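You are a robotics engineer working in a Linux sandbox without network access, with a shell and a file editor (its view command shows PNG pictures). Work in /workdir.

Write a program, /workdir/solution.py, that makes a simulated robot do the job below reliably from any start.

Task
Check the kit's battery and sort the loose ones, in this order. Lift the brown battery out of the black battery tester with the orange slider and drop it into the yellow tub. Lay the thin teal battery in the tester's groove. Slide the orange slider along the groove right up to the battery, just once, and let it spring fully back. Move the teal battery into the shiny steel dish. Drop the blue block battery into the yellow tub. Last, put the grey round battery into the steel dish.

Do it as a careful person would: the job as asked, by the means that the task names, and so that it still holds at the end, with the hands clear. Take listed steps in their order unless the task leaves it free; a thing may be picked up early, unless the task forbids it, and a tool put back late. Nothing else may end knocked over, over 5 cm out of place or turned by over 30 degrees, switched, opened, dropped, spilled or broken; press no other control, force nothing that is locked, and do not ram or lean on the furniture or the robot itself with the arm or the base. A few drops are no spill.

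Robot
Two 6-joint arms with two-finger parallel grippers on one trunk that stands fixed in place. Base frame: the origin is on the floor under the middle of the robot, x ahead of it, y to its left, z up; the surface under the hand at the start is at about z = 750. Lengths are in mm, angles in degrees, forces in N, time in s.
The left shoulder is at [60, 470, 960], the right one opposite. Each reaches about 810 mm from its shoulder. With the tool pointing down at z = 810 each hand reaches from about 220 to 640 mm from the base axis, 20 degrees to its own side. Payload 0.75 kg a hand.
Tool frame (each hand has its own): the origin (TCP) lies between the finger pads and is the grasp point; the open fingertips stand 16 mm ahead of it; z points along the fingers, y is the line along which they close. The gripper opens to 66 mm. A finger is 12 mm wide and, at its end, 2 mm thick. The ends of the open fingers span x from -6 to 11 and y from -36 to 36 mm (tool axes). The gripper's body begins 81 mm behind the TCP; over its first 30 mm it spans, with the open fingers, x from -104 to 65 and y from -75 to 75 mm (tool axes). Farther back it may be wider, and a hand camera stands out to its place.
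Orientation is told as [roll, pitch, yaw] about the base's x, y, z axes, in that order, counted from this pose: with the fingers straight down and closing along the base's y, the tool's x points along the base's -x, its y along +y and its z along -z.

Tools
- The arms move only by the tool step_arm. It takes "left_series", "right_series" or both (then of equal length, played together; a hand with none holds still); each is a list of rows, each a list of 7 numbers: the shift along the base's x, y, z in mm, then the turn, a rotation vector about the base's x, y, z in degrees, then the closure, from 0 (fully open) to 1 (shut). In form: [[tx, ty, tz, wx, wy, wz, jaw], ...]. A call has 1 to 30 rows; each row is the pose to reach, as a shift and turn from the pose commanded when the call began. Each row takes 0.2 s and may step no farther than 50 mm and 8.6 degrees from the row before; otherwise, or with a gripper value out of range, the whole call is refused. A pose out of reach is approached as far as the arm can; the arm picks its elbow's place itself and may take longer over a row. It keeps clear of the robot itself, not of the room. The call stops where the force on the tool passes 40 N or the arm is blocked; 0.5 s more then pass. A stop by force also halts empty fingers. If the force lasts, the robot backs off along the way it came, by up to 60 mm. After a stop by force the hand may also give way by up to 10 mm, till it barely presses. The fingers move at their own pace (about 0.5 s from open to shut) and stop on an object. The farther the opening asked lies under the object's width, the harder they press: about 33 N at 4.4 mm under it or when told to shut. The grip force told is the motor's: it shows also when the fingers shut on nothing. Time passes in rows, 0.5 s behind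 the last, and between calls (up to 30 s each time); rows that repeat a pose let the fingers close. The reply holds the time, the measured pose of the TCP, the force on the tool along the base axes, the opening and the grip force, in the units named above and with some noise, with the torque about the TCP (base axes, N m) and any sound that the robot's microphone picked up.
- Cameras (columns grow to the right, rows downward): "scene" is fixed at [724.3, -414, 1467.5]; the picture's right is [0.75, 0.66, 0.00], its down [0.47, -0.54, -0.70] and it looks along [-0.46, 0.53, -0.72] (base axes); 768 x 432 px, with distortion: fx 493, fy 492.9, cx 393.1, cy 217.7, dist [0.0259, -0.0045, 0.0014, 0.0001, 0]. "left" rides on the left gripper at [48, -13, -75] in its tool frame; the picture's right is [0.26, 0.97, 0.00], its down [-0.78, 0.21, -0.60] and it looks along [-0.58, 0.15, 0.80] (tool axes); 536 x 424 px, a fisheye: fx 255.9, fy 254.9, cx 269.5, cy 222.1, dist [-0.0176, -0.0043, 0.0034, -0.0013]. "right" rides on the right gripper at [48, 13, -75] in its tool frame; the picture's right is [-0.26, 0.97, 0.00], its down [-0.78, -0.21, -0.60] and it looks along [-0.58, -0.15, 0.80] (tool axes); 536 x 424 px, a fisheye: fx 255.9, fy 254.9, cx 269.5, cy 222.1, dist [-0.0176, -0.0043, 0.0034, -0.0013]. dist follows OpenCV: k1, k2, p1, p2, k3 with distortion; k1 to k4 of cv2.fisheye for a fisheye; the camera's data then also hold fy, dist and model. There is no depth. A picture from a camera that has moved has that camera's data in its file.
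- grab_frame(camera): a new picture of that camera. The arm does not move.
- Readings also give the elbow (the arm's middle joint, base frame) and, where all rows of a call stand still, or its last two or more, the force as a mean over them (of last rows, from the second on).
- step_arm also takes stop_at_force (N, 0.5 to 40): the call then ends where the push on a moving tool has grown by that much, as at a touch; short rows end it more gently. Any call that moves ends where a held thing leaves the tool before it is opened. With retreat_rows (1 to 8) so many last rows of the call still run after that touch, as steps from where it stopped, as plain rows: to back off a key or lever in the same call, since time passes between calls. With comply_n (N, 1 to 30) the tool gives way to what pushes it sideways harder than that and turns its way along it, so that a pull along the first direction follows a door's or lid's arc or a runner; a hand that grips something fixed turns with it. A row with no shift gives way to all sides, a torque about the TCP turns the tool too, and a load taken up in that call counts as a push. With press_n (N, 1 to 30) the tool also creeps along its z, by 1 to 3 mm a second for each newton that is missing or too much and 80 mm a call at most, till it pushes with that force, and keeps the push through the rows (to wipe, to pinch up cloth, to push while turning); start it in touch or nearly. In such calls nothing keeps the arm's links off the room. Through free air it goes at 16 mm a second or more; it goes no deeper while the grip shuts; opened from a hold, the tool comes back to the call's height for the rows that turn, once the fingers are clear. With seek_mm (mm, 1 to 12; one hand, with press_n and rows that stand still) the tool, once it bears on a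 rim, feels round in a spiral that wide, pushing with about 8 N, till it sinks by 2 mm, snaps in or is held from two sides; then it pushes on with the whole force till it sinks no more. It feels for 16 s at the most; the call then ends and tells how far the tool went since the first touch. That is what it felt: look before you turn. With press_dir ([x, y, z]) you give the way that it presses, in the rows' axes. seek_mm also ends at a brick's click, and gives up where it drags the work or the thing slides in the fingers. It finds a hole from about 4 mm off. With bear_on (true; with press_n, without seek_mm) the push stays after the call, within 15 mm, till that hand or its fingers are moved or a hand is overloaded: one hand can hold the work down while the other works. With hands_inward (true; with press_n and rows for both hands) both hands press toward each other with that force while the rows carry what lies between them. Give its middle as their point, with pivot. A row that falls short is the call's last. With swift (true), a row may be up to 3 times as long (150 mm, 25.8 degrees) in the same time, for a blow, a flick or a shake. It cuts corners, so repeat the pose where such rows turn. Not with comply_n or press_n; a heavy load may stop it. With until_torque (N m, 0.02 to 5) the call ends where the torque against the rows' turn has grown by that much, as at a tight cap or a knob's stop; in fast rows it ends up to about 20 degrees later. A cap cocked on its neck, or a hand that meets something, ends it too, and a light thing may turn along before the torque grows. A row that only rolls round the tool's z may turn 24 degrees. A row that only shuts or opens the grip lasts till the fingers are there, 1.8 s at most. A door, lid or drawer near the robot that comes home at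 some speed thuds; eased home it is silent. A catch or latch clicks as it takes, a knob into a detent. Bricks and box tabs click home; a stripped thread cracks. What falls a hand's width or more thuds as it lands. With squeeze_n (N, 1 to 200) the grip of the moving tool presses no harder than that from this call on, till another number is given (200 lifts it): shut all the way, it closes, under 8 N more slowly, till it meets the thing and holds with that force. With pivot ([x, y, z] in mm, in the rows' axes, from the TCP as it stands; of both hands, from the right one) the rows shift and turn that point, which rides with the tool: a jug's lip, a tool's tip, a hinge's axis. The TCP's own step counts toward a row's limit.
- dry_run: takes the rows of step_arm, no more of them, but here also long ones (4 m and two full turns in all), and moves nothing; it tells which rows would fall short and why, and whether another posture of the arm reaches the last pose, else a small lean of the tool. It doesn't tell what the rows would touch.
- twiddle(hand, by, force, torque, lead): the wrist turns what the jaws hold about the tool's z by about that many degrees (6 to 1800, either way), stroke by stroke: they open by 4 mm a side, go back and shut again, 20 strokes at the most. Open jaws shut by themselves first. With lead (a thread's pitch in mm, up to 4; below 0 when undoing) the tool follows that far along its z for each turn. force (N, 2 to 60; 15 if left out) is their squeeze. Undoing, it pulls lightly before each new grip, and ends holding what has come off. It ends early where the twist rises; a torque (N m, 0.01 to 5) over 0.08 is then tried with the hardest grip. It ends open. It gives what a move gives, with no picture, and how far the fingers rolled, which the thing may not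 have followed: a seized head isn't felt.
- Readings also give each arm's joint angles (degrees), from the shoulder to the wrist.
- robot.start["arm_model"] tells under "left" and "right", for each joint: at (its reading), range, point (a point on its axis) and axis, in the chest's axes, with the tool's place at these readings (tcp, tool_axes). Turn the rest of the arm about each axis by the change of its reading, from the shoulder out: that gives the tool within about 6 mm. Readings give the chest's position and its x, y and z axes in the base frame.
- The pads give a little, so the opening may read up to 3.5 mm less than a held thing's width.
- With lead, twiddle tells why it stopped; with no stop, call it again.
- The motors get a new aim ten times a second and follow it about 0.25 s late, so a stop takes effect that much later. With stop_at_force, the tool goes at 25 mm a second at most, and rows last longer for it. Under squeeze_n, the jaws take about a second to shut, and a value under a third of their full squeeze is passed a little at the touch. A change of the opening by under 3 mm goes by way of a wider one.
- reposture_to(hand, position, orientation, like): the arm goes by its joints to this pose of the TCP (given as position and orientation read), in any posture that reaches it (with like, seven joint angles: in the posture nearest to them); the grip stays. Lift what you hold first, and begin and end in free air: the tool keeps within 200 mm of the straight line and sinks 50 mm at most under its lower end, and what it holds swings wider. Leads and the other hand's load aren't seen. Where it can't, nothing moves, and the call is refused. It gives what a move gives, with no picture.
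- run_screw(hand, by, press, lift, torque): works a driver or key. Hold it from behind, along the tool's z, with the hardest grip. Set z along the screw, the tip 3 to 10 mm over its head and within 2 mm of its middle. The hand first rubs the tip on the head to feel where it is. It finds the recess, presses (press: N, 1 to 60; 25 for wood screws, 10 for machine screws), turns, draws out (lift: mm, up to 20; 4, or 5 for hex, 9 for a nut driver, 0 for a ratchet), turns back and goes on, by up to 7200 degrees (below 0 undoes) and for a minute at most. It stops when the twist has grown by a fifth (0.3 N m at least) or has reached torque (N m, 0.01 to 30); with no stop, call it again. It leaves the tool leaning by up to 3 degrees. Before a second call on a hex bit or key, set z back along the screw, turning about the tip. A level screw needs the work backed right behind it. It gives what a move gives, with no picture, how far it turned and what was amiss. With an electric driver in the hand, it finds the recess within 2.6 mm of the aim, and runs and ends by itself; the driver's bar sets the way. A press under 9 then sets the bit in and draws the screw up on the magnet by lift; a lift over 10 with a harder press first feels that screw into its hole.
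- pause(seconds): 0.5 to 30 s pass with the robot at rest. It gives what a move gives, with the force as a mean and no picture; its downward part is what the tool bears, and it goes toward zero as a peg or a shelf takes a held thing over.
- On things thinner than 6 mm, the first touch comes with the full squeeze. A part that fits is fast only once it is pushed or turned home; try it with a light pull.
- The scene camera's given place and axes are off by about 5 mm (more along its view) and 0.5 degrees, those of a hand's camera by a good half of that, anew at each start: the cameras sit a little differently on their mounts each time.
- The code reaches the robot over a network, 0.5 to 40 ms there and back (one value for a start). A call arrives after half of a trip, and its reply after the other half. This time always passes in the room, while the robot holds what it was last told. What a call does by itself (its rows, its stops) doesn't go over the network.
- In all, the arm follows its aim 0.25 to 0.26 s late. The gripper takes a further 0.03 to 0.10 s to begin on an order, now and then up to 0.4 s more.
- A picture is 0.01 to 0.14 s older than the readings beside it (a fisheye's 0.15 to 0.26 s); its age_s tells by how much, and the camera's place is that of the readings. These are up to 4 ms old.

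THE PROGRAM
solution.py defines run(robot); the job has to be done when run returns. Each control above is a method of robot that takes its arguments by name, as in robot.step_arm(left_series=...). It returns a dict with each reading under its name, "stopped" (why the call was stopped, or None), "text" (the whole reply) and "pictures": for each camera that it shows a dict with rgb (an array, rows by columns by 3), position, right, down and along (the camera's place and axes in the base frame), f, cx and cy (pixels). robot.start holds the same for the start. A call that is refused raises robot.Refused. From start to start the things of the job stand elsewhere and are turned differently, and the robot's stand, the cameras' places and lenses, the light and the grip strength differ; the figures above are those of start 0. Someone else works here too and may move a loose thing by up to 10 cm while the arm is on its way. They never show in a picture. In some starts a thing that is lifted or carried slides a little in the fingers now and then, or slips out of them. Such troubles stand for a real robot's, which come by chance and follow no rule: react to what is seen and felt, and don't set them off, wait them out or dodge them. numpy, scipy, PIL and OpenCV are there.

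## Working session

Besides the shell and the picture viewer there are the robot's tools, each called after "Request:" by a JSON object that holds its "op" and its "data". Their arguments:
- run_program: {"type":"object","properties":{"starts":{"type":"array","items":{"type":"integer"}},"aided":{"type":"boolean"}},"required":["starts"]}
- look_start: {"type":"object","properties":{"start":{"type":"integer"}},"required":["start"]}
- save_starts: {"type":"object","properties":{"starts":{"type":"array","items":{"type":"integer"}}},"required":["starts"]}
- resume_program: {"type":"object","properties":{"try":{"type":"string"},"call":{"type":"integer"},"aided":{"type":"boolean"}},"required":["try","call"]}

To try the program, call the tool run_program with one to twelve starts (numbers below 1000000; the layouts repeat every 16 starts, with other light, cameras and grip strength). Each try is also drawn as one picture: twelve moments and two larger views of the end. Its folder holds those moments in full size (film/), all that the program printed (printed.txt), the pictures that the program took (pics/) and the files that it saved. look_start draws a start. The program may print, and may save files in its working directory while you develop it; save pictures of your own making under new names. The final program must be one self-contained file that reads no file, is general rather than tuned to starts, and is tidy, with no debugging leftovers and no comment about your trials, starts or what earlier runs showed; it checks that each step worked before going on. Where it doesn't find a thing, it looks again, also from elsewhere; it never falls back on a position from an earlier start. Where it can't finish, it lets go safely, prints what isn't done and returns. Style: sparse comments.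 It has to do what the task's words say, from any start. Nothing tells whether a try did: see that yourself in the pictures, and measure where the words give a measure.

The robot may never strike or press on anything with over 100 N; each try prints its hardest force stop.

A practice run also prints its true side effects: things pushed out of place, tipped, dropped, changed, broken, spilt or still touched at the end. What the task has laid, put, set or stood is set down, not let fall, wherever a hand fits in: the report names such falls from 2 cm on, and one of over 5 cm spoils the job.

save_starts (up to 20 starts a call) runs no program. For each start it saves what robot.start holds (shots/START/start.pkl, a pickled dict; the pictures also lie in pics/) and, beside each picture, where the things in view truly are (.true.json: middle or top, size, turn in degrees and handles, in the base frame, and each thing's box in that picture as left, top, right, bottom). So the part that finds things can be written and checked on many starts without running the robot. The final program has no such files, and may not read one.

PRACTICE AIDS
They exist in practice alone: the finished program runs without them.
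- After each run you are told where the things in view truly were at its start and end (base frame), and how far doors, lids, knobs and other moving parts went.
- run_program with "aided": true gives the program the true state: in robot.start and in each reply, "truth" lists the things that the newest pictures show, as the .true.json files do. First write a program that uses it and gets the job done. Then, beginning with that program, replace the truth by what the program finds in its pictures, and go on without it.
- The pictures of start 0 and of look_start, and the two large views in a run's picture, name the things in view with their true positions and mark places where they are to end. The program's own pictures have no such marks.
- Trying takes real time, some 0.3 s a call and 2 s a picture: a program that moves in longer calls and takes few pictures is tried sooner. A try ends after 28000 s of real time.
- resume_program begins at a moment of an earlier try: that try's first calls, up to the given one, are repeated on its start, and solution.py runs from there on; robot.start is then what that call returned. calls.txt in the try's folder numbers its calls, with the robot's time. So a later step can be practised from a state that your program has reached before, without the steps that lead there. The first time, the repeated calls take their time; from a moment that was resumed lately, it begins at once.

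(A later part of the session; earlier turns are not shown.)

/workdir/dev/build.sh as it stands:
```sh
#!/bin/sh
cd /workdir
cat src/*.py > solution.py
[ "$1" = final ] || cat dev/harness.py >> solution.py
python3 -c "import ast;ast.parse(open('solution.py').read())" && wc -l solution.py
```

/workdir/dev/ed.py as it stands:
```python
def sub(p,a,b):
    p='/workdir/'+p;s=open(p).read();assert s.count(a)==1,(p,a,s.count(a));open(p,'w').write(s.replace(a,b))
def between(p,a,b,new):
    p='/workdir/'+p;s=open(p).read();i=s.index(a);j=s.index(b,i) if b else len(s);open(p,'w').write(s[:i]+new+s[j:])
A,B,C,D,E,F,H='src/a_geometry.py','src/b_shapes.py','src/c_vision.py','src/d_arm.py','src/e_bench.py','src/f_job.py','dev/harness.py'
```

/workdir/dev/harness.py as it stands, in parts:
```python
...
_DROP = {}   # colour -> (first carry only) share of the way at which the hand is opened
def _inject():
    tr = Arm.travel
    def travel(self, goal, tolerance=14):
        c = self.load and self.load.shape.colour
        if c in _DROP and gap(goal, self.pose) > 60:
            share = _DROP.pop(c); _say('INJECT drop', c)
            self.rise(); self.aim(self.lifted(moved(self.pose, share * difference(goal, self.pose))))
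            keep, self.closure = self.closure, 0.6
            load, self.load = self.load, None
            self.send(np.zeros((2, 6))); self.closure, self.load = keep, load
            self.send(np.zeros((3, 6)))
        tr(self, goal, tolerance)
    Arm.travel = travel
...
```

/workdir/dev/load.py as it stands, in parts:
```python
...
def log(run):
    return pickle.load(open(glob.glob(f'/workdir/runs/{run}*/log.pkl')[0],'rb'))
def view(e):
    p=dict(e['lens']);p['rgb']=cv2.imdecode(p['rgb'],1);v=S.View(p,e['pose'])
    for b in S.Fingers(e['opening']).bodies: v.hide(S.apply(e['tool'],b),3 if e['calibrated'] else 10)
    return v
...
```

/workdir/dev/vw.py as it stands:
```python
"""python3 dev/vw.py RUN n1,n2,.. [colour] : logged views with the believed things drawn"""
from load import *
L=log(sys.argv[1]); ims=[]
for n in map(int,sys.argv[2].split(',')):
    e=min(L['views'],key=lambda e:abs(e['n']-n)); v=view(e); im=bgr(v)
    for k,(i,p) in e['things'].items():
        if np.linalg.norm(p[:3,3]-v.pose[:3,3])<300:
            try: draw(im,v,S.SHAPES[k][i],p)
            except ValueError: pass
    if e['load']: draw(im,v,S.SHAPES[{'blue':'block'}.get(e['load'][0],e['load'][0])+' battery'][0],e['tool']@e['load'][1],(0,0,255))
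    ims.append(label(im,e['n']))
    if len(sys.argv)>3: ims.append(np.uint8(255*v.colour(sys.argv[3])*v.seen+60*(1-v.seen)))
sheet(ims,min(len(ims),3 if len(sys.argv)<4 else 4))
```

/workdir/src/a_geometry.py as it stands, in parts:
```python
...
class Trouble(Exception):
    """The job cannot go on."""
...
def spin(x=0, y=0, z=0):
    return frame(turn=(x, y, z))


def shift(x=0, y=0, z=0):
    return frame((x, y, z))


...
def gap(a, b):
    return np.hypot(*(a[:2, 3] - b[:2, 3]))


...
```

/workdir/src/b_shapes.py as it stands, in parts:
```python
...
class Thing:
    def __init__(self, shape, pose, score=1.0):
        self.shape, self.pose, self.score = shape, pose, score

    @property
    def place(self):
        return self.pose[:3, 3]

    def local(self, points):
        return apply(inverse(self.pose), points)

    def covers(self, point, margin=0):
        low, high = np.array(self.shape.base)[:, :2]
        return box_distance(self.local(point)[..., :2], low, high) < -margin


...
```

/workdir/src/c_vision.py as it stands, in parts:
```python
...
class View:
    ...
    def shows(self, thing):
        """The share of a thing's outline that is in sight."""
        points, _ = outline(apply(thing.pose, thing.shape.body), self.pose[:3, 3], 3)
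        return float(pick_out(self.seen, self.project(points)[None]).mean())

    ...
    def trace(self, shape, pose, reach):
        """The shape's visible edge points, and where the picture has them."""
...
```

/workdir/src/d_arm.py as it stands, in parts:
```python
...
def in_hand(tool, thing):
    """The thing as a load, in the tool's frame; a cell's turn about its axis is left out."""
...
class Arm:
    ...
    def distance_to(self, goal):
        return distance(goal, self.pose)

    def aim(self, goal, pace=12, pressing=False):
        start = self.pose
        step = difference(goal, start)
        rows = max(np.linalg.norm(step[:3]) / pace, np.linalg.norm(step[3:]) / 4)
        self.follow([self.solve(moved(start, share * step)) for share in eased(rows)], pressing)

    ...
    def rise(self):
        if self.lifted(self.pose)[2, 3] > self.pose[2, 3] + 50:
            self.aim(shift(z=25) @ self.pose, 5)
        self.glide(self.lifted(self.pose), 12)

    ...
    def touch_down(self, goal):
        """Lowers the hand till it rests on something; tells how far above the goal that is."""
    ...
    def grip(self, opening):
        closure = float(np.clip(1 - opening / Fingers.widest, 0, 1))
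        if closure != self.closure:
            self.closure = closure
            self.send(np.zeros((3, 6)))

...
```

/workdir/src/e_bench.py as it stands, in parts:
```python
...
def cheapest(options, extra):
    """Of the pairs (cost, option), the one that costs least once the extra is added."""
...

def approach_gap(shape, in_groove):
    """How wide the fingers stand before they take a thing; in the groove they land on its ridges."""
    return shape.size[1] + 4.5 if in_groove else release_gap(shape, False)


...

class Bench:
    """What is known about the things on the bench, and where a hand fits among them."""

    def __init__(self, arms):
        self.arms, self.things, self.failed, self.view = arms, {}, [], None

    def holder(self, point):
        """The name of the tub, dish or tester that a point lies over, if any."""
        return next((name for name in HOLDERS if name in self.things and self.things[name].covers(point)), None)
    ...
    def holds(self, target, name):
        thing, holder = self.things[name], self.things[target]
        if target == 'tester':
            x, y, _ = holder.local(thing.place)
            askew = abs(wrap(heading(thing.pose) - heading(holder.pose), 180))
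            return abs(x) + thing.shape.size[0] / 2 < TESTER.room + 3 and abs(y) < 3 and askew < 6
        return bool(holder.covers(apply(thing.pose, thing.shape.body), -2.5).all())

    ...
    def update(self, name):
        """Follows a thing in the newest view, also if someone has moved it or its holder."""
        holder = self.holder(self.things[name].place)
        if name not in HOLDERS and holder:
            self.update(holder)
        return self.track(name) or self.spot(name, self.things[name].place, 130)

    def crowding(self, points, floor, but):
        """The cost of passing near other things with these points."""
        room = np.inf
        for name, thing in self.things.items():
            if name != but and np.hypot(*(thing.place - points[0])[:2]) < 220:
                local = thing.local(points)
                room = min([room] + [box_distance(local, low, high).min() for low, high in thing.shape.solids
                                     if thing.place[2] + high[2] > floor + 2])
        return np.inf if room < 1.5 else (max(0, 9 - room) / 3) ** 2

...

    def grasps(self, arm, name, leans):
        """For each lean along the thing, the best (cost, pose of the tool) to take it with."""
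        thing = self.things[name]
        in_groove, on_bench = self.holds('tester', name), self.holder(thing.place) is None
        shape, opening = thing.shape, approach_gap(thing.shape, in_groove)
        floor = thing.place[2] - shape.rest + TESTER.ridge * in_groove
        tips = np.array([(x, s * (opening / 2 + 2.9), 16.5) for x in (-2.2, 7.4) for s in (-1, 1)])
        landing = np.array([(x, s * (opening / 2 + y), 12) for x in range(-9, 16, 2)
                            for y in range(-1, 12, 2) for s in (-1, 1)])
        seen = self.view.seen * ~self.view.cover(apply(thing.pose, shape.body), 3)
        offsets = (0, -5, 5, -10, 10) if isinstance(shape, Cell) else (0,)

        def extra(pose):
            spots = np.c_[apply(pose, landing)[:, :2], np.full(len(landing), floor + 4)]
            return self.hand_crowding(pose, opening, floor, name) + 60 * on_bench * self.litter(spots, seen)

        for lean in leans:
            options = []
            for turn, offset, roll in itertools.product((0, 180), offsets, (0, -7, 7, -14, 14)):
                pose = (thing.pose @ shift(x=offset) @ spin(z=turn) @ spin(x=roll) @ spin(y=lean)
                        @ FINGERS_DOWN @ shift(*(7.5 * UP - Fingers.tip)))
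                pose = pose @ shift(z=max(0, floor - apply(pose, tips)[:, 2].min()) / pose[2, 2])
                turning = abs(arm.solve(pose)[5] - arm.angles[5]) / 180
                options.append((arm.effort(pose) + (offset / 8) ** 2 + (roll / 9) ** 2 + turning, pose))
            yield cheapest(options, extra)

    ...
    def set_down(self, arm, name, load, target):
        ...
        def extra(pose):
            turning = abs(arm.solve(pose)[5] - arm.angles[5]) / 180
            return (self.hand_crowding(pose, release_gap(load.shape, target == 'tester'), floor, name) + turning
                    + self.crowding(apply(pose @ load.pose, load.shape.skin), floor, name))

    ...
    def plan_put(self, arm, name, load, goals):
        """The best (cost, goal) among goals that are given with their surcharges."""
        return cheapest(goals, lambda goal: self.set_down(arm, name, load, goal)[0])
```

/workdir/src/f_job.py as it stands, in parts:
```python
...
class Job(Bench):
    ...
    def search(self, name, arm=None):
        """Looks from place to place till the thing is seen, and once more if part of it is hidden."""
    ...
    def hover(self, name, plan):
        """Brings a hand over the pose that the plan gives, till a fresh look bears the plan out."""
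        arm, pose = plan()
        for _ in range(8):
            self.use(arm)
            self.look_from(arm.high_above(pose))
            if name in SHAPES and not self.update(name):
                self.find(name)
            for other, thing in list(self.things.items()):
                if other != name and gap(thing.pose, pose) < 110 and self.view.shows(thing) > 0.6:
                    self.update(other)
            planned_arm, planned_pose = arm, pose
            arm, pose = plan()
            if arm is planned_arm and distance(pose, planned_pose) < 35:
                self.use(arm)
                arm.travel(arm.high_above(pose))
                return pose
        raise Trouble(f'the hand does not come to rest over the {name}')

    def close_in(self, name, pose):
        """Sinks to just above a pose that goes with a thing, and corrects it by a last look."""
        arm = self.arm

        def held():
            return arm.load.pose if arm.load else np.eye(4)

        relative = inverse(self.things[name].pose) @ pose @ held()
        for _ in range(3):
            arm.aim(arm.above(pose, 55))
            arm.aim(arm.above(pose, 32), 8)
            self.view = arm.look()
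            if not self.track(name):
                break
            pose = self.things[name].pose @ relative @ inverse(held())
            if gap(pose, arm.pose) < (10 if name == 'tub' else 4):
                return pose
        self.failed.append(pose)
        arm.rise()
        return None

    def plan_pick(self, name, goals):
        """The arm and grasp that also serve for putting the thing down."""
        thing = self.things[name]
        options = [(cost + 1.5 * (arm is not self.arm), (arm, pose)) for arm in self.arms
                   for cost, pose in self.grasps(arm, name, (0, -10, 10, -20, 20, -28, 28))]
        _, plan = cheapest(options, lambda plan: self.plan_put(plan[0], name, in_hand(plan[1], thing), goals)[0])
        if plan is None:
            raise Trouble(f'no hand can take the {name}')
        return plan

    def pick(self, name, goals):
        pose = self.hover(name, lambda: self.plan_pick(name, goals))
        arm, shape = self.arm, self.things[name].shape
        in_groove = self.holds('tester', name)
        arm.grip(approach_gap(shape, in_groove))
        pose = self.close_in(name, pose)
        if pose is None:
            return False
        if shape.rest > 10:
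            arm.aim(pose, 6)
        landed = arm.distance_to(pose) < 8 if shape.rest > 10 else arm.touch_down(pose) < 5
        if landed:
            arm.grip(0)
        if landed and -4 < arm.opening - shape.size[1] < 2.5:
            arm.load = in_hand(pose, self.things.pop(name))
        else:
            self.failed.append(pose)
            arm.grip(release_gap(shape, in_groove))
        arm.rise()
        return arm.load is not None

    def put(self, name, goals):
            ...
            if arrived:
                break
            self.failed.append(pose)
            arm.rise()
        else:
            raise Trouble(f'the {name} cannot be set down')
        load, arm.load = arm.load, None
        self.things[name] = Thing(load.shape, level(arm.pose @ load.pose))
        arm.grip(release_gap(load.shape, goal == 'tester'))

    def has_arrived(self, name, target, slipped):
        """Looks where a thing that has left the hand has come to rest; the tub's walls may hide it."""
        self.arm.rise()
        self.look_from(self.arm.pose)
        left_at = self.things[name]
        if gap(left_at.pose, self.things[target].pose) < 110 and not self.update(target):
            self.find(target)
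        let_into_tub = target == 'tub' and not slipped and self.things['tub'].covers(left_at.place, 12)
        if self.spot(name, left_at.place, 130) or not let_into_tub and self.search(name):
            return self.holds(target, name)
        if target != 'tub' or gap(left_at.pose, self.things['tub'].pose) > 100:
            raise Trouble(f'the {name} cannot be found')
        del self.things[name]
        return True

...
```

View /tmp/b.png

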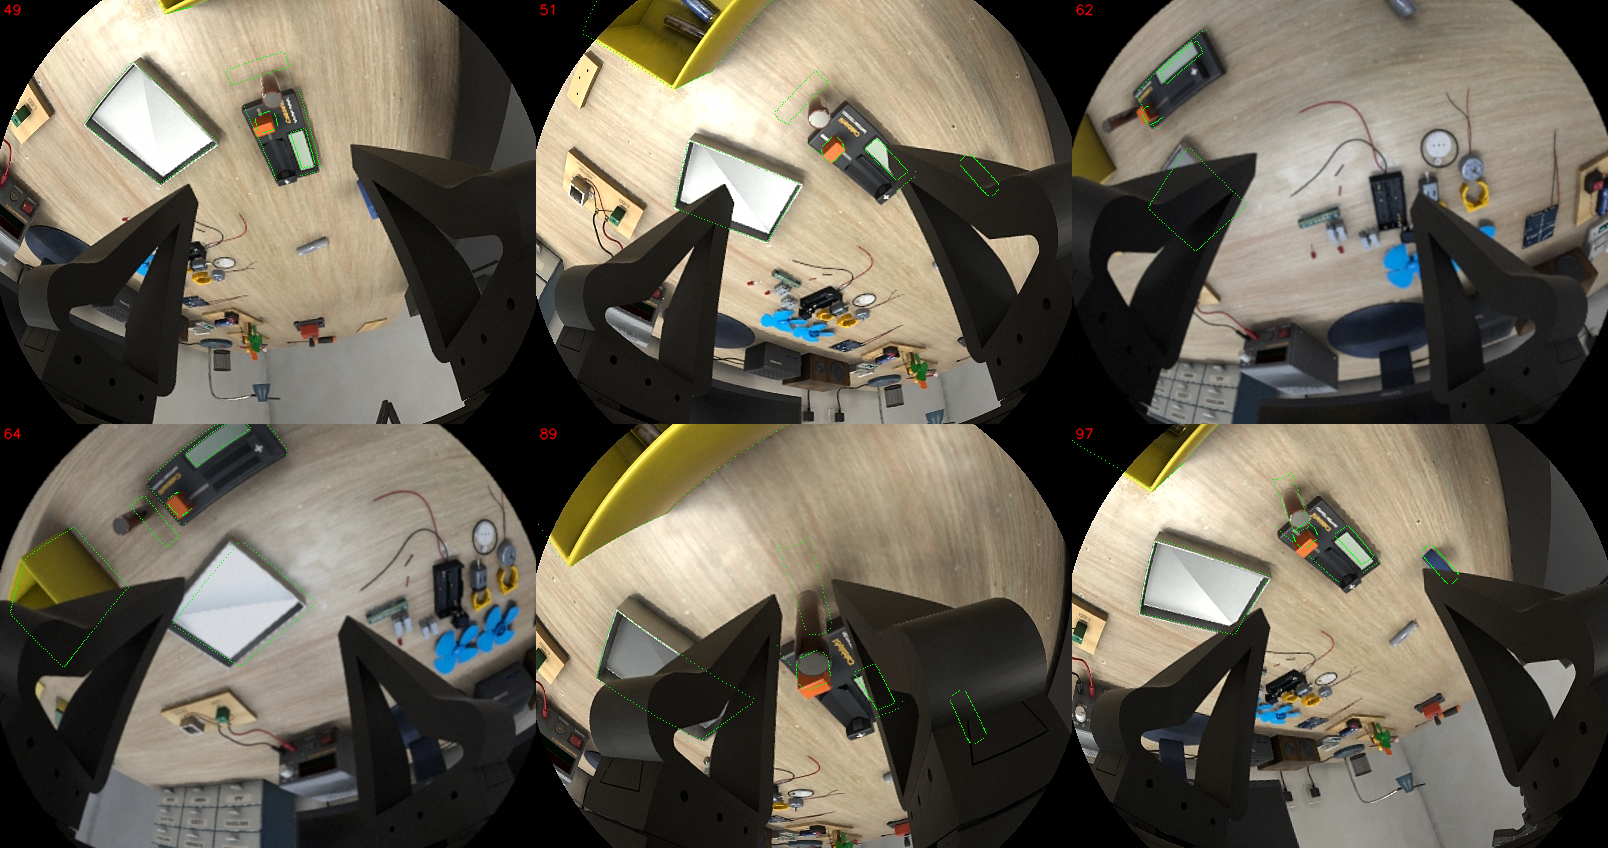

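View /tmp/a.png

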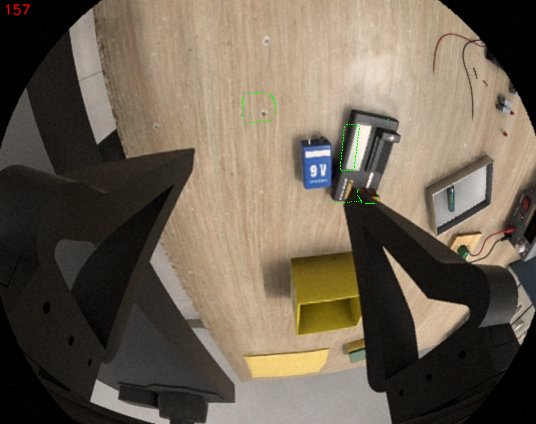

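```bash
cd /workdir/dev && cat > /tmp/e.py <<'EOF'
from ed import *
sub(B,"""    def local(self, points):""",'''    @property
    def width(self):
        """Of a load, in the tool's frame: its size along the line on which the fingers close."""
        return self.shape.size[np.abs(self.pose[1, :2]).argmax()]

    def local(self, points):''')
between(E,"def approach_gap","class Bench",'''def approach_gap(load, in_groove):
    """How wide the fingers stand before they take a thing; in the groove they land on its ridges."""
    return load.width + 4.5 if in_groove else release_gap(load, False)


def release_gap(load, in_groove):
    """How wide the fingers open to let go; in the groove they must not pinch its outer sides."""
    return max(28, load.width + 8) if in_groove else load.width + (8 if isinstance(load.shape, Cell) else 14)


''')
sub(E,'''    def grasps(self, arm, name, leans):
        """For each lean along the thing, the best (cost, pose of the tool) to take it with."""''','''    def grasps(self, arm, name, by_ends):
        """For each lean of the hand, the best (cost, pose of the tool) to take a thing with."""''')
sub(E,"shape, opening = thing.shape, approach_gap(thing.shape, in_groove)","shape, crosswise = thing.shape, spin(z=90 * by_ends)\n        opening = approach_gap(Thing(shape, crosswise), in_groove)")
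sub(E,"if isinstance(shape, Cell) else (0,)\n\n        def extra(pose):\n            spots","if isinstance(shape, Cell) and not by_ends else (0,)\n\n        def extra(pose):\n            spots")
sub(E,"for lean in leans:","for lean in (0, -10, 10, -20, 20, -28, 28):")
sub(E,"pose = (thing.pose @ shift(x=offset) @ spin(z=turn)","pose = (thing.pose @ crosswise @ shift(x=offset) @ spin(z=turn)")
sub(E,"release_gap(load.shape, target == 'tester')","release_gap(load, target == 'tester')")
sub(E,'''    def crowding(self, points, floor, but):''','''    def update_around(self, pose, but):
        for name, thing in list(self.things.items()):
            if name != but and gap(thing.pose, pose) < 110 and self.view.shows(thing) > 0.6:
                self.update(name)

    def crowding(self, points, floor, but):''')
sub(F,"""            for other, thing in list(self.things.items()):
                if other != name and gap(thing.pose, pose) < 110 and self.view.shows(thing) > 0.6:
                    self.update(other)
""","""            self.update_around(pose, name)
""")
between(F,"        thing = self.things[name]\n        options = [(cost + 1.5","    def pick(",'''        thing = self.things[name]
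        for by_ends in (False, True):
            options = [(cost + 1.5 * (arm is not self.arm), (arm, pose)) for arm in self.arms
                       for cost, pose in self.grasps(arm, name, by_ends)]
            _, plan = cheapest(options, lambda plan: self.plan_put(plan[0], name, in_hand(plan[1], thing), goals)[0])
            if plan is not None:
                return plan
        raise Trouble(f'no hand can take the {name}')

''')
between(F,"        arm, shape = self.arm, self.things[name].shape","        arm.rise()\n        return arm.load",'''        arm, load = self.arm, in_hand(pose, self.things[name])
        in_groove, tall = self.holds('tester', name), load.shape.rest > 10
        arm.grip(approach_gap(load, in_groove))
        pose = self.close_in(name, pose)
        if pose is None:
            return False
        if tall:
            arm.aim(pose, 6)
        landed = arm.distance_to(pose) < 8 if tall else arm.touch_down(pose) < 5
        if landed:
            arm.grip(0)
        if landed and -4 < arm.opening - load.width < 2.5:
            arm.load = in_hand(pose, self.things.pop(name))
        else:
            self.failed.append(pose)
            arm.grip(release_gap(load, in_groove))
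''')
sub(F,"arm.grip(release_gap(load.shape, goal == 'tester'))","arm.grip(release_gap(load, goal == 'tester'))")
sub(F,"""self.search(name):
            return self.holds(target, name)""","""self.search(name):
            self.update_around(self.things[name].pose, name)
            return self.holds(target, name)""")
sub(H,"def _inject():","""_ENDS = set()
_gr = Bench.grasps
def _gr2(self, arm, name, by_ends):
    return [] if name in _ENDS and not by_ends else _gr(self, arm, name, by_ends)
Bench.grasps = _gr2
def _inject():""")
EOF
PYTHONPATH=. python3 /tmp/e.py && cd .. && grep -n "release_gap\|approach_gap" src/*.py
```

```text
src/e_bench.py:15:def approach_gap(load, in_groove):
src/e_bench.py:17:    return load.width + 4.5 if in_groove else release_gap(load, False)
src/e_bench.py:20:def release_gap(load, in_groove):
src/e_bench.py:171:        opening = approach_gap(Thing(shape, crosswise), in_groove)
src/e_bench.py:234:            return (self.hand_crowding(pose, release_gap(load, target == 'tester'), floor, name) + turning
src/f_job.py:143:        arm.grip(approach_gap(load, in_groove))
src/f_job.py:156:            arm.grip(release_gap(load, in_groove))
src/f_job.py:192:        arm.grip(release_gap(load, goal == 'tester'))
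```

```bash
cd /workdir/dev && cat > /tmp/e.py <<'EOF'
from ed import *
sub(F,"""            self.update_around(self.things[name].pose, name)
            return self.holds(target, name)""","""            if self.holds(target, name):
                return True
            self.update_around(self.things[name].pose, name)
            return False""")
EOF
PYTHONPATH=. python3 /tmp/e.py && cd .. && dev/build.sh && echo "_DROP.update(brown=0.4, blue=0.2); _ENDS.add('grey battery')" >> solution.py
```

```text
1572 solution.py
```

Request:
{"op": "run_program", "data": {"starts": [24,19,28], "aided": true}}

```text
start 24: the program ran to its end; ended at 261 s after 160 calls; force stops 0; side effects: none; picture: runs/024_start24/film.png
truly, at the start (base frame, mm): double-a battery middle [420.0, 111.0, 771.0], turned -90.0 degrees; spent battery tub middle [395.0, -80.0, 785.0], turned -90.0 degrees; triple-a battery middle [599.0, 174.0, 755.0], turned -90.0 degrees; tester groove top [420.0, 111.0, 764.0], turned -90.0 degrees; tester slider middle [420.0, 78.0, 773.0], slid to -0.0 (shut 0.0, open 14.0); steel parts dish middle [587.0, 49.0, 758.0], turned -153.0 degrees; block battery middle [307.0, 224.0, 774.0], turned 73.0 degrees; rechargeable battery middle [406.0, 366.0, 757.0], turned 12.0 degrees; double-a battery middle [375.0, -80.0, 760.0], turned -82.0 degrees; triple-a battery middle [398.0, -83.0, 758.0], turned -99.0 degrees; triple-a battery middle [418.0, -74.0, 758.0], turned -86.0 degrees; battery tester middle [410.0, 110.0, 764.0], turned -90.0 degrees; drilled plywood offcut middle [515.0, -162.0, 754.0], turned -8.0 degrees; red motor lead middle [552.0, 341.0, 751.0]; black motor lead middle [551.0, 335.0, 751.0]; large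 pulley middle [565.0, 306.0, 751.0], turned -103.0 degrees
truly, at the end (base frame, mm): double-a battery middle [387.0, -79.0, 760.0], turned -81.0 degrees; spent battery tub middle [395.0, -80.0, 785.0], turned -90.0 degrees; triple-a battery middle [568.0, 49.0, 757.0], turned -62.0 degrees; tester groove top [443.0, 100.0, 764.0], turned -115.0 degrees; tester slider middle [429.0, 70.0, 773.0], slid to -0.0 (shut 0.0, open 14.0); steel parts dish middle [588.0, 49.0, 758.0], turned -153.0 degrees; block battery middle [390.0, 130.0, 759.0], turned 82.0 degrees; rechargeable battery middle [406.0, 366.0, 757.0], turned 12.0 degrees; microfibre cloth middle [342.0, -482.0, 753.0], its own corners [[239.0, -375.0, 753.0], [233.0, -579.0, 753.0], [439.0, -586.0, 753.0], [445.0, -381.0, 754.0]], 100% lying open; sponge middle [530.0, -410.0, 766.0]; dynamo crank middle [507.0, 737.0, 818.0], turned to 0.0 degrees (shut 0.0, open 360.0); black motor lead middle [551.0, 335.0, 751.0]; large pulley middle [565.0, 306.0, 751.0], turned -103.0 degrees; drive belt middle [570.0, 306.0, 751.0]; round motor middle [596.0, 333.0, 756.0], turned -90.0 degrees; red holder lead middle [526.0, 236.0, 751.0]
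truly, parts that move: tester slider slides from 0 (shut) to 14 (open) mm: -0 at the start, -0 to 12.7 on the way, -0 at the end; connector lever seven turns from 0 (shut) to 16 (open) degrees: -0 at the start, -0 to -0 on the way, -0 at the end; connector lever five turns from 0 (shut) to 16 (open) degrees: -0 at the start, -0 to -0 on the way, -0 at the end; dynamo crank turns from 0 (shut) to 360 (open) degrees: 0 at the start, 0 to 0 on the way, 0 at the end; sprung jaw slides from 0 (shut) to 3 (open) mm: -0 at the start, -0 to -0 on the way, -0 at the end; connector lever six turns from 0 (shut) to 16 (open) degrees: -0 at the start, -0 to -0 on the way, -0 at the end; connector lever eight turns from 0 (shut) to 16 (open) degrees: -0 at the start, -0 to -0 on the way, -0 at the end; holder second spring slides from 0 (shut) to 9 (open) mm: -0 at the start, -0 to -0 on the way, -0 at the end
Stopped: no hand can take the block battery. Not done: drop the block battery into the tub; put the grey battery into the dish.

start 19: the program ran to its end; ended at 463 s after 267 calls; force stops 0; side effects: none; picture: runs/024_start19/film.png
truly, at the start (base frame, mm): double-a battery middle [370.0, 61.0, 771.0], turned -90.0 degrees; spent battery tub middle [345.0, -130.0, 785.0], turned -90.0 degrees; triple-a battery middle [549.0, 124.0, 755.0], turned -90.0 degrees; tester groove top [370.0, 61.0, 764.0], turned -90.0 degrees; tester slider middle [370.0, 28.0, 773.0], slid to -0.0 (shut 0.0, open 14.0); steel parts dish middle [559.0, 8.0, 758.0], turned -116.0 degrees; block battery middle [309.0, 138.0, 774.0], turned -127.0 degrees; rechargeable battery middle [382.0, 299.0, 757.0], turned -98.0 degrees; double-a battery middle [325.0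, -130.0, 760.0], turned -82.0 degrees; triple-a battery middle [368.0, -124.0, 758.0], turned -86.0 degrees; triple-a battery middle [348.0, -133.0, 758.0], turned -99.0 degrees; battery tester middle [360.0, 60.0, 764.0], turned -90.0 degrees; drilled plywood offcut middle [465.0, -212.0, 754.0], turned -8.0 degrees; black motor lead middle [501.0, 285.0, 751.0]; red motor lead middle [501.0, 291.0, 751.0]; red holder lead middle [476.0, 186.0, 751.0]
truly, at the end (base frame, mm): double-a battery middle [325.0, -117.0, 760.0], turned 93.0 degrees; spent battery tub middle [345.0, -131.0, 785.0], turned -90.0 degrees; triple-a battery middle [566.0, 41.0, 757.0], turned -56.0 degrees; tester groove top [380.0, 59.0, 764.0], turned -90.0 degrees; tester slider middle [380.0, 25.0, 773.0], slid to -0.0 (shut 0.0, open 14.0); steel parts dish middle [561.0, 9.0, 758.0], turned -116.0 degrees; block battery middle [360.0, -143.0, 761.0], turned 11.0 degrees; rechargeable battery middle [542.0, 7.0, 759.0], turned -117.0 degrees; microfibre cloth middle [292.0, -532.0, 753.0], its own corners [[189.0, -425.0, 753.0], [183.0, -629.0, 753.0], [389.0, -636.0, 753.0], [395.0, -431.0, 754.0]], 100% lying open; sponge middle [480.0, -460.0, 766.0]; dynamo crank middle [457.0, 687.0, 818.0], turned to 0.0 degrees (shut 0.0, open 360.0); propeller middle [589.0, 571.0, 810.0], turned -82.0 degrees; red motor lead middle [501.0, 291.0, 751.0]; black motor lead middle [501.0, 285.0, 751.0]; hand dynamo middle [460.0, 720.0, 773.0], turned -95.0 degrees; fan switch middle [613.0, 477.0, 776.0], turned to -14.0 degrees (shut -14.0, open 14.0)
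truly, parts that move: tester slider slides from 0 (shut) to 14 (open) mm: -0 at the start, -0 to 12.7 on the way, -0 at the end; connector lever seven turns from 0 (shut) to 16 (open) degrees: -0 at the start, -0 to -0 on the way, -0 at the end; connector lever five turns from 0 (shut) to 16 (open) degrees: -0 at the start, -0 to -0 on the way, -0 at the end; holder second spring slides from 0 (shut) to 9 (open) mm: -0 at the start, -0 to -0 on the way, -0 at the end; connector lever eight turns from 0 (shut) to 16 (open) degrees: -0 at the start, -0 to -0 on the way, -0 at the end; dynamo crank turns from 0 (shut) to 360 (open) degrees: 0 at the start, 0 to 0 on the way, 0 at the end; fan switch turns from -14 (shut) to 14 (open) degrees: -14 at the start, -14 to -14 on the way, -14 at the end; sprung jaw slides from 0 (shut) to 3 (open) mm: -0 at the start, -0 to -0 on the way, -0 at the end

start 28: the program ran to its end; ended at 283 s after 168 calls; force stops 0; side effects: none; picture: runs/024_start28/film.png
truly, at the start (base frame, mm): double-a battery middle [370.0, 11.0, 771.0], turned -90.0 degrees; spent battery tub middle [345.0, -180.0, 785.0], turned -90.0 degrees; triple-a battery middle [549.0, 74.0, 755.0], turned -90.0 degrees; tester groove top [370.0, 11.0, 764.0], turned -90.0 degrees; tester slider middle [370.0, -22.0, 773.0], slid to -0.0 (shut 0.0, open 14.0); steel parts dish middle [461.0, -135.0, 758.0], turned -104.0 degrees; block battery middle [308.0, 98.0, 774.0], turned 33.0 degrees; rechargeable battery middle [369.0, 256.0, 757.0], turned -46.0 degrees; double-a battery middle [325.0, -180.0, 760.0], turned -82.0 degrees; triple-a battery middle [348.0, -183.0, 758.0], turned -99.0 degrees; triple-a battery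 middle [368.0, -174.0, 758.0], turned -86.0 degrees; battery tester middle [360.0, 10.0, 764.0], turned -90.0 degrees; drilled plywood offcut middle [465.0, -262.0, 754.0], turned -8.0 degrees; red holder lead middle [476.0, 136.0, 751.0]; black holder lead middle [505.0, 114.0, 751.0]; large pulley middle [515.0, 206.0, 751.0], turned -103.0 degrees
truly, at the end (base frame, mm): double-a battery middle [332.0, -179.0, 760.0], turned -82.0 degrees; spent battery tub middle [345.0, -180.0, 785.0], turned -90.0 degrees; triple-a battery middle [468.0, -155.0, 757.0], turned -134.0 degrees; tester groove top [372.0, 11.0, 764.0], turned -91.0 degrees; tester slider middle [371.0, -22.0, 773.0], slid to -0.0 (shut 0.0, open 14.0); steel parts dish middle [461.0, -135.0, 758.0], turned -104.0 degrees; block battery middle [201.0, 34.0, 759.0], turned 74.0 degrees; rechargeable battery middle [369.0, 256.0, 757.0], turned -46.0 degrees; microfibre cloth middle [292.0, -582.0, 753.0], its own corners [[189.0, -475.0, 753.0], [183.0, -679.0, 753.0], [389.0, -686.0, 753.0], [395.0, -481.0, 754.0]], 100% lying open; dynamo crank middle [457.0, 637.0, 818.0], turned to 0.0 degrees (shut 0.0, open 360.0); sponge middle [480.0, -510.0, 766.0]; hand dynamo middle [460.0, 670.0, 773.0], turned -95.0 degrees; drilled plywood offcut middle [465.0, -262.0, 754.0], turned -8.0 degrees; double-a battery middle [310.0, -182.0, 760.0], turned -88.0 degrees; triple-a battery middle [356.0, -184.0, 758.0], turned -94.0 degrees; triple-a battery middle [369.0, -174.0, 758.0], turned -86.0 degrees
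truly, parts that move: tester slider slides from 0 (shut) to 14 (open) mm: -0 at the start, -0 to 12.7 on the way, -0 at the end; connector lever seven turns from 0 (shut) to 16 (open) degrees: -0 at the start, -0 to -0 on the way, -0 at the end; connector lever five turns from 0 (shut) to 16 (open) degrees: -0 at the start, -0 to -0 on the way, -0 at the end; holder second spring slides from 0 (shut) to 9 (open) mm: -0 at the start, -0 to -0 on the way, -0 at the end; dynamo crank turns from 0 (shut) to 360 (open) degrees: 0 at the start, 0 to 0 on the way, 0 at the end; connector lever eight turns from 0 (shut) to 16 (open) degrees: -0 at the start, -0 to -0 on the way, -0 at the end; sprung jaw slides from 0 (shut) to 3 (open) mm: -0 at the start, -0 to -0 on the way, -0 at the end; connector lever six turns from 0 (shut) to 16 (open) degrees: -0 at the start, -0 to -0 on the way, -0 at the end
Stopped: no hand can take the block battery. Not done: drop the block battery into the tub; put the grey battery into the dish.
```

```bash
cd /workdir && cat > dev/tmove.py <<'EOF'
"""true pose of the tester at each view, printed where it changes"""
from load import *
for r in sorted(sum((glob.glob('/workdir/runs/'+p) for p in sys.argv[1].split(',')),[])):
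    L=pickle.load(open(r+'/log.pkl','rb')); last=None; out=[]
    tr=[l for l in open(r+'/trace.txt') if '> pick' in l or '> put' in l or '> push_slider' in l or '> has_arr' in l]
    def phase(n):
        p=[l for l in tr if int(l.split('#')[1].split()[0])<n]
        return ' '.join(p[-1].split('> ')[1].split()[:2]) if p else ''
    for e in L['views']:
        t=[x for x in e['truth'] or [] if x['name']=='tester groove']
        if not t: continue
        p=np.r_[t[0]['top'][:2],t[0]['yaw']]
        if last is not None and np.abs(p-last[0]).max()>2.5: out.append('%s..%s #%d-%d %s'%(phase(last[1]),phase(e['n']),last[1],e['n'],np.round(p-last[0]).astype(int)))
        last=(p,e['n'])
    print(r.split('/')[-1],' | '.join(out))
EOF
cd dev && python3 tmove.py '020*,022*,023*,024*'; sed 's/  */ /g' ../runs/024_start24/trace.txt | cut -c1-170 | sed -n '/> push_slider/,$p' | head -70
```

```text
020_start10 pick brown..put brown #38-44 [2 3 0] | put teal..has_arrived teal #76-84 [-1 -3  0]
020_start11 
020_start13 
020_start14 put teal..has_arrived teal #74-81 [ 5 -2  1] | push_slider..push_slider #91-94 [ 3 -3  0]
020_start15 put teal..has_arrived teal #75-83 [ 6 -3  1]
020_start8 put teal..has_arrived teal #79-87 [ 7 -2  0] | pick teal..put teal #114-120 [ 3 -1 -1]
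022_start15 put teal..has_arrived teal #85-92 [ 9 -2 -1]
022_start24 put teal..has_arrived teal #89-96 [ 6 -1  0]
022_start35 pick brown..put brown #38-44 [1 3 0] | put teal..has_arrived teal #87-94 [ 3 -2  0] | pick teal..put teal #118-124 [ 3 -1 -1] | put block..has_arrived block #148-153 [ 3 -1 -4]
023_start17 
023_start22 
023_start24 put teal..has_arrived teal #87-95 [ 3 -2 -1] | put block..has_arrived block #152-157 [ 6 -3 -8]
023_start35 pick brown..put brown #38-44 [1 3 0] | put teal..has_arrived teal #101-109 [ 7 -3  0] | pick teal..put teal #133-139 [ 4 -1 -1]
024_start19 pick brown..put brown #38-44 [3 3 1] | put teal..has_arrived teal #120-128 [ 3 -2 -1]
024_start24 put teal..has_arrived teal #89-97 [ 3 -2 -1] | put block..has_arrived block #154-159 [ 16  -6 -25]
024_start28 put teal..has_arrived teal #94-101 [-2 -4 -2] | pick teal..put teal #128-134 [1 3 0]
 167.2 #97 > push_slider
 167.2 #97 plan_push = (left <[420.2 70.1 790.3] [-91. 0. -0.]>) [0.0s]
 169.4 #99 track tester = True <[421.8 106.3 763.7] [89. 0. -0.]>0.99 err [-1.2 -2.7 -0.3] 0 [0.1s]
 169.4 #99 track tester = True <[421.8 106.3 763.7] [89. 0. -0.]>0.99 err [-1.2 -2.7 -0.3] 0 [0.0s]
 169.4 #99 track tester = True <[421.8 106.3 763.7] [89. 0. -0.]>0.99 err [-1.2 -2.7 -0.3] 0 [0.0s]
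 169.4 #99 track teal battery = True <[421.8 107.3 769. ] [89. 0. -0.]>0.62 err [-1.2 -1.7 -0. ] 0 [0.1s]
 169.4 #99 plan_push = (left <[421.2 70.4 789.6] [-91. 0. -0.]>) [0.0s]
 169.4 #99 hover tester = <[421.2 70.4 789.6] [-91. 0. -0.]> [0.3s]
 174.1 #103 track tester = True <[420.9 106.3 763. ] [89. 0. -0.]>1.00 err [-2.1 -2.7 -1. ] 0 [0.1s]
 174.1 #103 close_in tester = <[420.3 70.4 788.9] [-91. 0. -0.]> [0.1s]
 178.8 #106 shut 14.8
 178.8 #107 track tester = True <[421.7 106.5 763.5] [90. 0. -0.]>0.99 err [-1.3 -2.5 -0.5] -0 [0.1s]
 178.8 #107 hand_on_tester = -37.09 [0.1s]
 182.8 #109 TEXT heard: click
 182.8 #110 track tester = True <[423.4 105.2 763.7] [90. 0. -0.]>0.91 err [-1.6 -2.8 -0.3] -0 [0.1s]
 182.8 #110 hand_on_tester = -24.12 [0.1s]
 189.5 #115 track tester = True <[422.7 105.2 764.2] [90. 0. -0.]>1.00 err [-2.3 -2.8 0.2] -0 [0.1s]
 189.5 #115 slider_offset = -1.00 [0.0s]
 189.5 #115 < push_slider = None 
 189.5 #115 > bring teal battery dish
 189.5 #115 > pick teal battery ((0 dish) (6 relay))
 189.5 #115 plan_pick teal battery = (left <[422.8 110.1 787.7] [-90. 0. -20.]>) [1.6s]
 193.4 #117 track tester = True <[423.1 105.4 764. ] [90. 0. -0.]>0.99 err [-1.9 -2.6 0. ] -0 [0.1s]
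 193.4 #117 track tester = True <[423.1 105.4 764. ] [90. 0. -0.]>0.99 err [-1.9 -2.6 0. ] -0 [0.0s]
 193.4 #117 track teal battery = True <[423.2 111.9 769.3] [90. 0. -0.]>0.66 err [-1.8 -2.1 0.3] -0 [0.1s]
 193.4 #117 track tester = True <[423.1 105.4 764. ] [90. 0. -0.]>0.99 err [-1.9 -2.6 0. ] -0 [0.1s]
 193.4 #117 plan_pick teal battery = (left <[423.2 115.8 787.6] [-90. 0. -20.]>) [2.2s]
 193.4 #117 hover teal battery = <[423.2 115.8 787.6] [-90. 0. -20.]> [4.1s]
 200.4 #121 track tester = True <[423.2 104.9 763.2] [90. 0. -0.]>1.00 err [-1.8 -3.1 -0.8] -0 [0.1s]
 200.4 #121 track teal battery = True <[423.4 109.9 768.4] [90. 0. -0.]>0.55 err [-1.6 -4.1 -0.6] -0 [0.1s]
 203.5 #124 track tester = True <[423.3 104.9 763.6] [90. 0. -0.]>1.00 err [-1.7 -3.1 -0.4] -0 [0.1s]
 203.5 #124 track teal battery = True <[423.6 110.4 768.9] [90. 0. -0.]>0.57 err [-1.4 -3.6 -0.1] -0 [0.1s]
 203.5 #124 close_in teal battery = <[423.6 114.3 787.2] [-90. 0. -20.]> [0.3s]
 206.9 #126 touch_down <[423.6 114.3 787.2] [-90. 0. -20.]> = 1.37 [ 1.4 -1.5 1.4 -0.3 0.1 0.2] [0.0s]
 208.3 #127 shut 9.0
 212.1 #129 < pick = True 
 212.1 #129 > put teal battery ((0 dish) (6 relay))
 215.2 #132 track dish = True <[587.6 46.6 758.4] [27. 0. -0.]>0.92 err [ 0.6 -2.4 0.4] 0 [0.0s]
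 215.2 #132 hover dish = <[560.6 48.4 775.2] [-67. -18. -14.]> [0.5s]
 218.8 #135 track dish = True <[587.1 47.2 758.5] [27. 0. -0.]>0.97 err [ 0.1 -1.8 0.5] -0 [0.0s]
 218.8 #135 close_in dish = <[560.1 49.2 775.2] [-67. -17. -14.]> [0.2s]
 222.5 #137 touch_down <[560.1 49.2 775.2] [-67. -17. -14.]> = 1.53 [ 0.9 -1.1 1.5 -0.2 -0.1 -0.1] [0.0s]
 224.0 #138 < put = None 
 224.0 #138 > has_arrived teal battery dish False
 229.5 #142 track dish = True <[587. 46.6 757.9] [27. 0. -0.]>0.89 err [-1. -2.4 -0.1] 0 [0.0s]
 229.5 #142 spot teal battery = True <[568.4 46.2 755.2] [118. 0. -0.]>0.31 err [ 0.4 -2.8 -1.8] -0 [0.5s]
 229.5 #142 < has_arrived = True 
 229.5 #142 < bring = None 
 229.5 #142 > bring block battery tub
 229.5 #142 > pick block battery ((0 tub) (6 relay))
 229.5 #142 plan_pick block battery = (left <[303.9 218.6 781.3] [-107. 0. -0.]>) [0.2s]
 235.2 #145 track block battery = True <[303.7 221.2 772. ] [75. 0. -0.]>0.79 err [-3.3 -2.8 -2. ] 2 [0.0s]
 235.2 #145 plan_pick block battery = (left <[303. 218.7 781. ] [-105. 0. -0.]>) [0.3s]
 235.2 #145 hover block battery = <[303. 218.7 781. ] [-105. 0. -0.]> [0.6s]
 240.1 #149 track block battery = True <[304.7 221.7 772.9] [74. 0. -0.]>0.84 err [-2.3 -2.3 -1.1] 1 [0.0s]
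 240.1 #149 close_in block battery = <[304. 219.2 781.9] [-106. 0. -0.]> [0.1s]
 243.5 #151 shut 16.4
 247.5 #153 < pick = True 
 247.5 #153 > put block battery ((0 tub) (6 relay))
 247.5 #154 INJECT drop blue
 250.7 #156 TEXT heard: thud
 252.1 #157 > has_arrived block battery tub True
 253.6 #159 spot block battery = True <[386.4 126.4 758.1] [-10. 0. -0.]>0.59 err [-3.6 -3.6 -0.9] -2 [2.7s]
 253.6 #159 track tester = False [0.0s]
 253.6 #159 spot tester = False [0.0s]
 253.6 #159 < has_arrived = False 
 253.6 #159 > pick block battery ((0 tub) (6 relay))
 253.6 #159 > withdraw
 261.3 #160 < withdraw = None 
 261.3 #160 end
```

```bash
cd /workdir/dev && sed 's/  */ /g' ../runs/024_start28/trace.txt | cut -c1-170 | sed -n '/INJECT drop blue/,$p' | head -20; python3 vw.py 024_start28 168 && cp /tmp/a.png /tmp/b.png && python3 vw.py 024_start24 159 && python3 -c "
import cv2,numpy as np
cv2.imwrite('/tmp/a.png',np.hstack([cv2.imread('/tmp/b.png'),cv2.imread('/tmp/a.png')]))"; cat stand.py | head -30
```

```text
 266.1 #160 INJECT drop blue
 269.2 #162 TEXT heard: thud, thud
 270.5 #163 > has_arrived block battery tub True
 272.1 #165 spot block battery = False [0.0s]
 272.1 #165 > search block battery
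 274.5 #167 spot block battery = True <[190.8 38.6 761.9] [-17. 0. -0.]>0.96 err [-10.2 4.6 2.9] -1 [2.8s]
 274.5 #167 < search = True 
 274.5 #167 < has_arrived = False 
 274.5 #167 > pick block battery ((0 tub) (6 relay))
 274.5 #167 > withdraw
 282.5 #168 < withdraw = None 
 282.5 #168 end
from load import *
import re,collections
D=pickle.load(open(glob.glob('/workdir/runs/017*/map.pkl')[0],'rb'))
print(collections.Counter(re.sub(r'[-\d.]+','N',t)[:110] for _,_,t in D).most_common(8))
P=[]
for side,pose,t in D:
    m=re.search(r"short: row 3 \(row 3: the arm would meet the robot's body; short by ([\d.]+) mm",t)
    if m: P.append(S.shift(x=-220+float(m[1]))@pose)
P=np.array(P); print(len(P))
for z in (768,790,830,870):
    x=P[P[:,2,3]==z,0,3]; print(z,len(x),np.percentile(x,[0,25,50,75,100]).round() if len(x) else '')
pickle.dump(P,open('/tmp/P.pkl','wb'))
```

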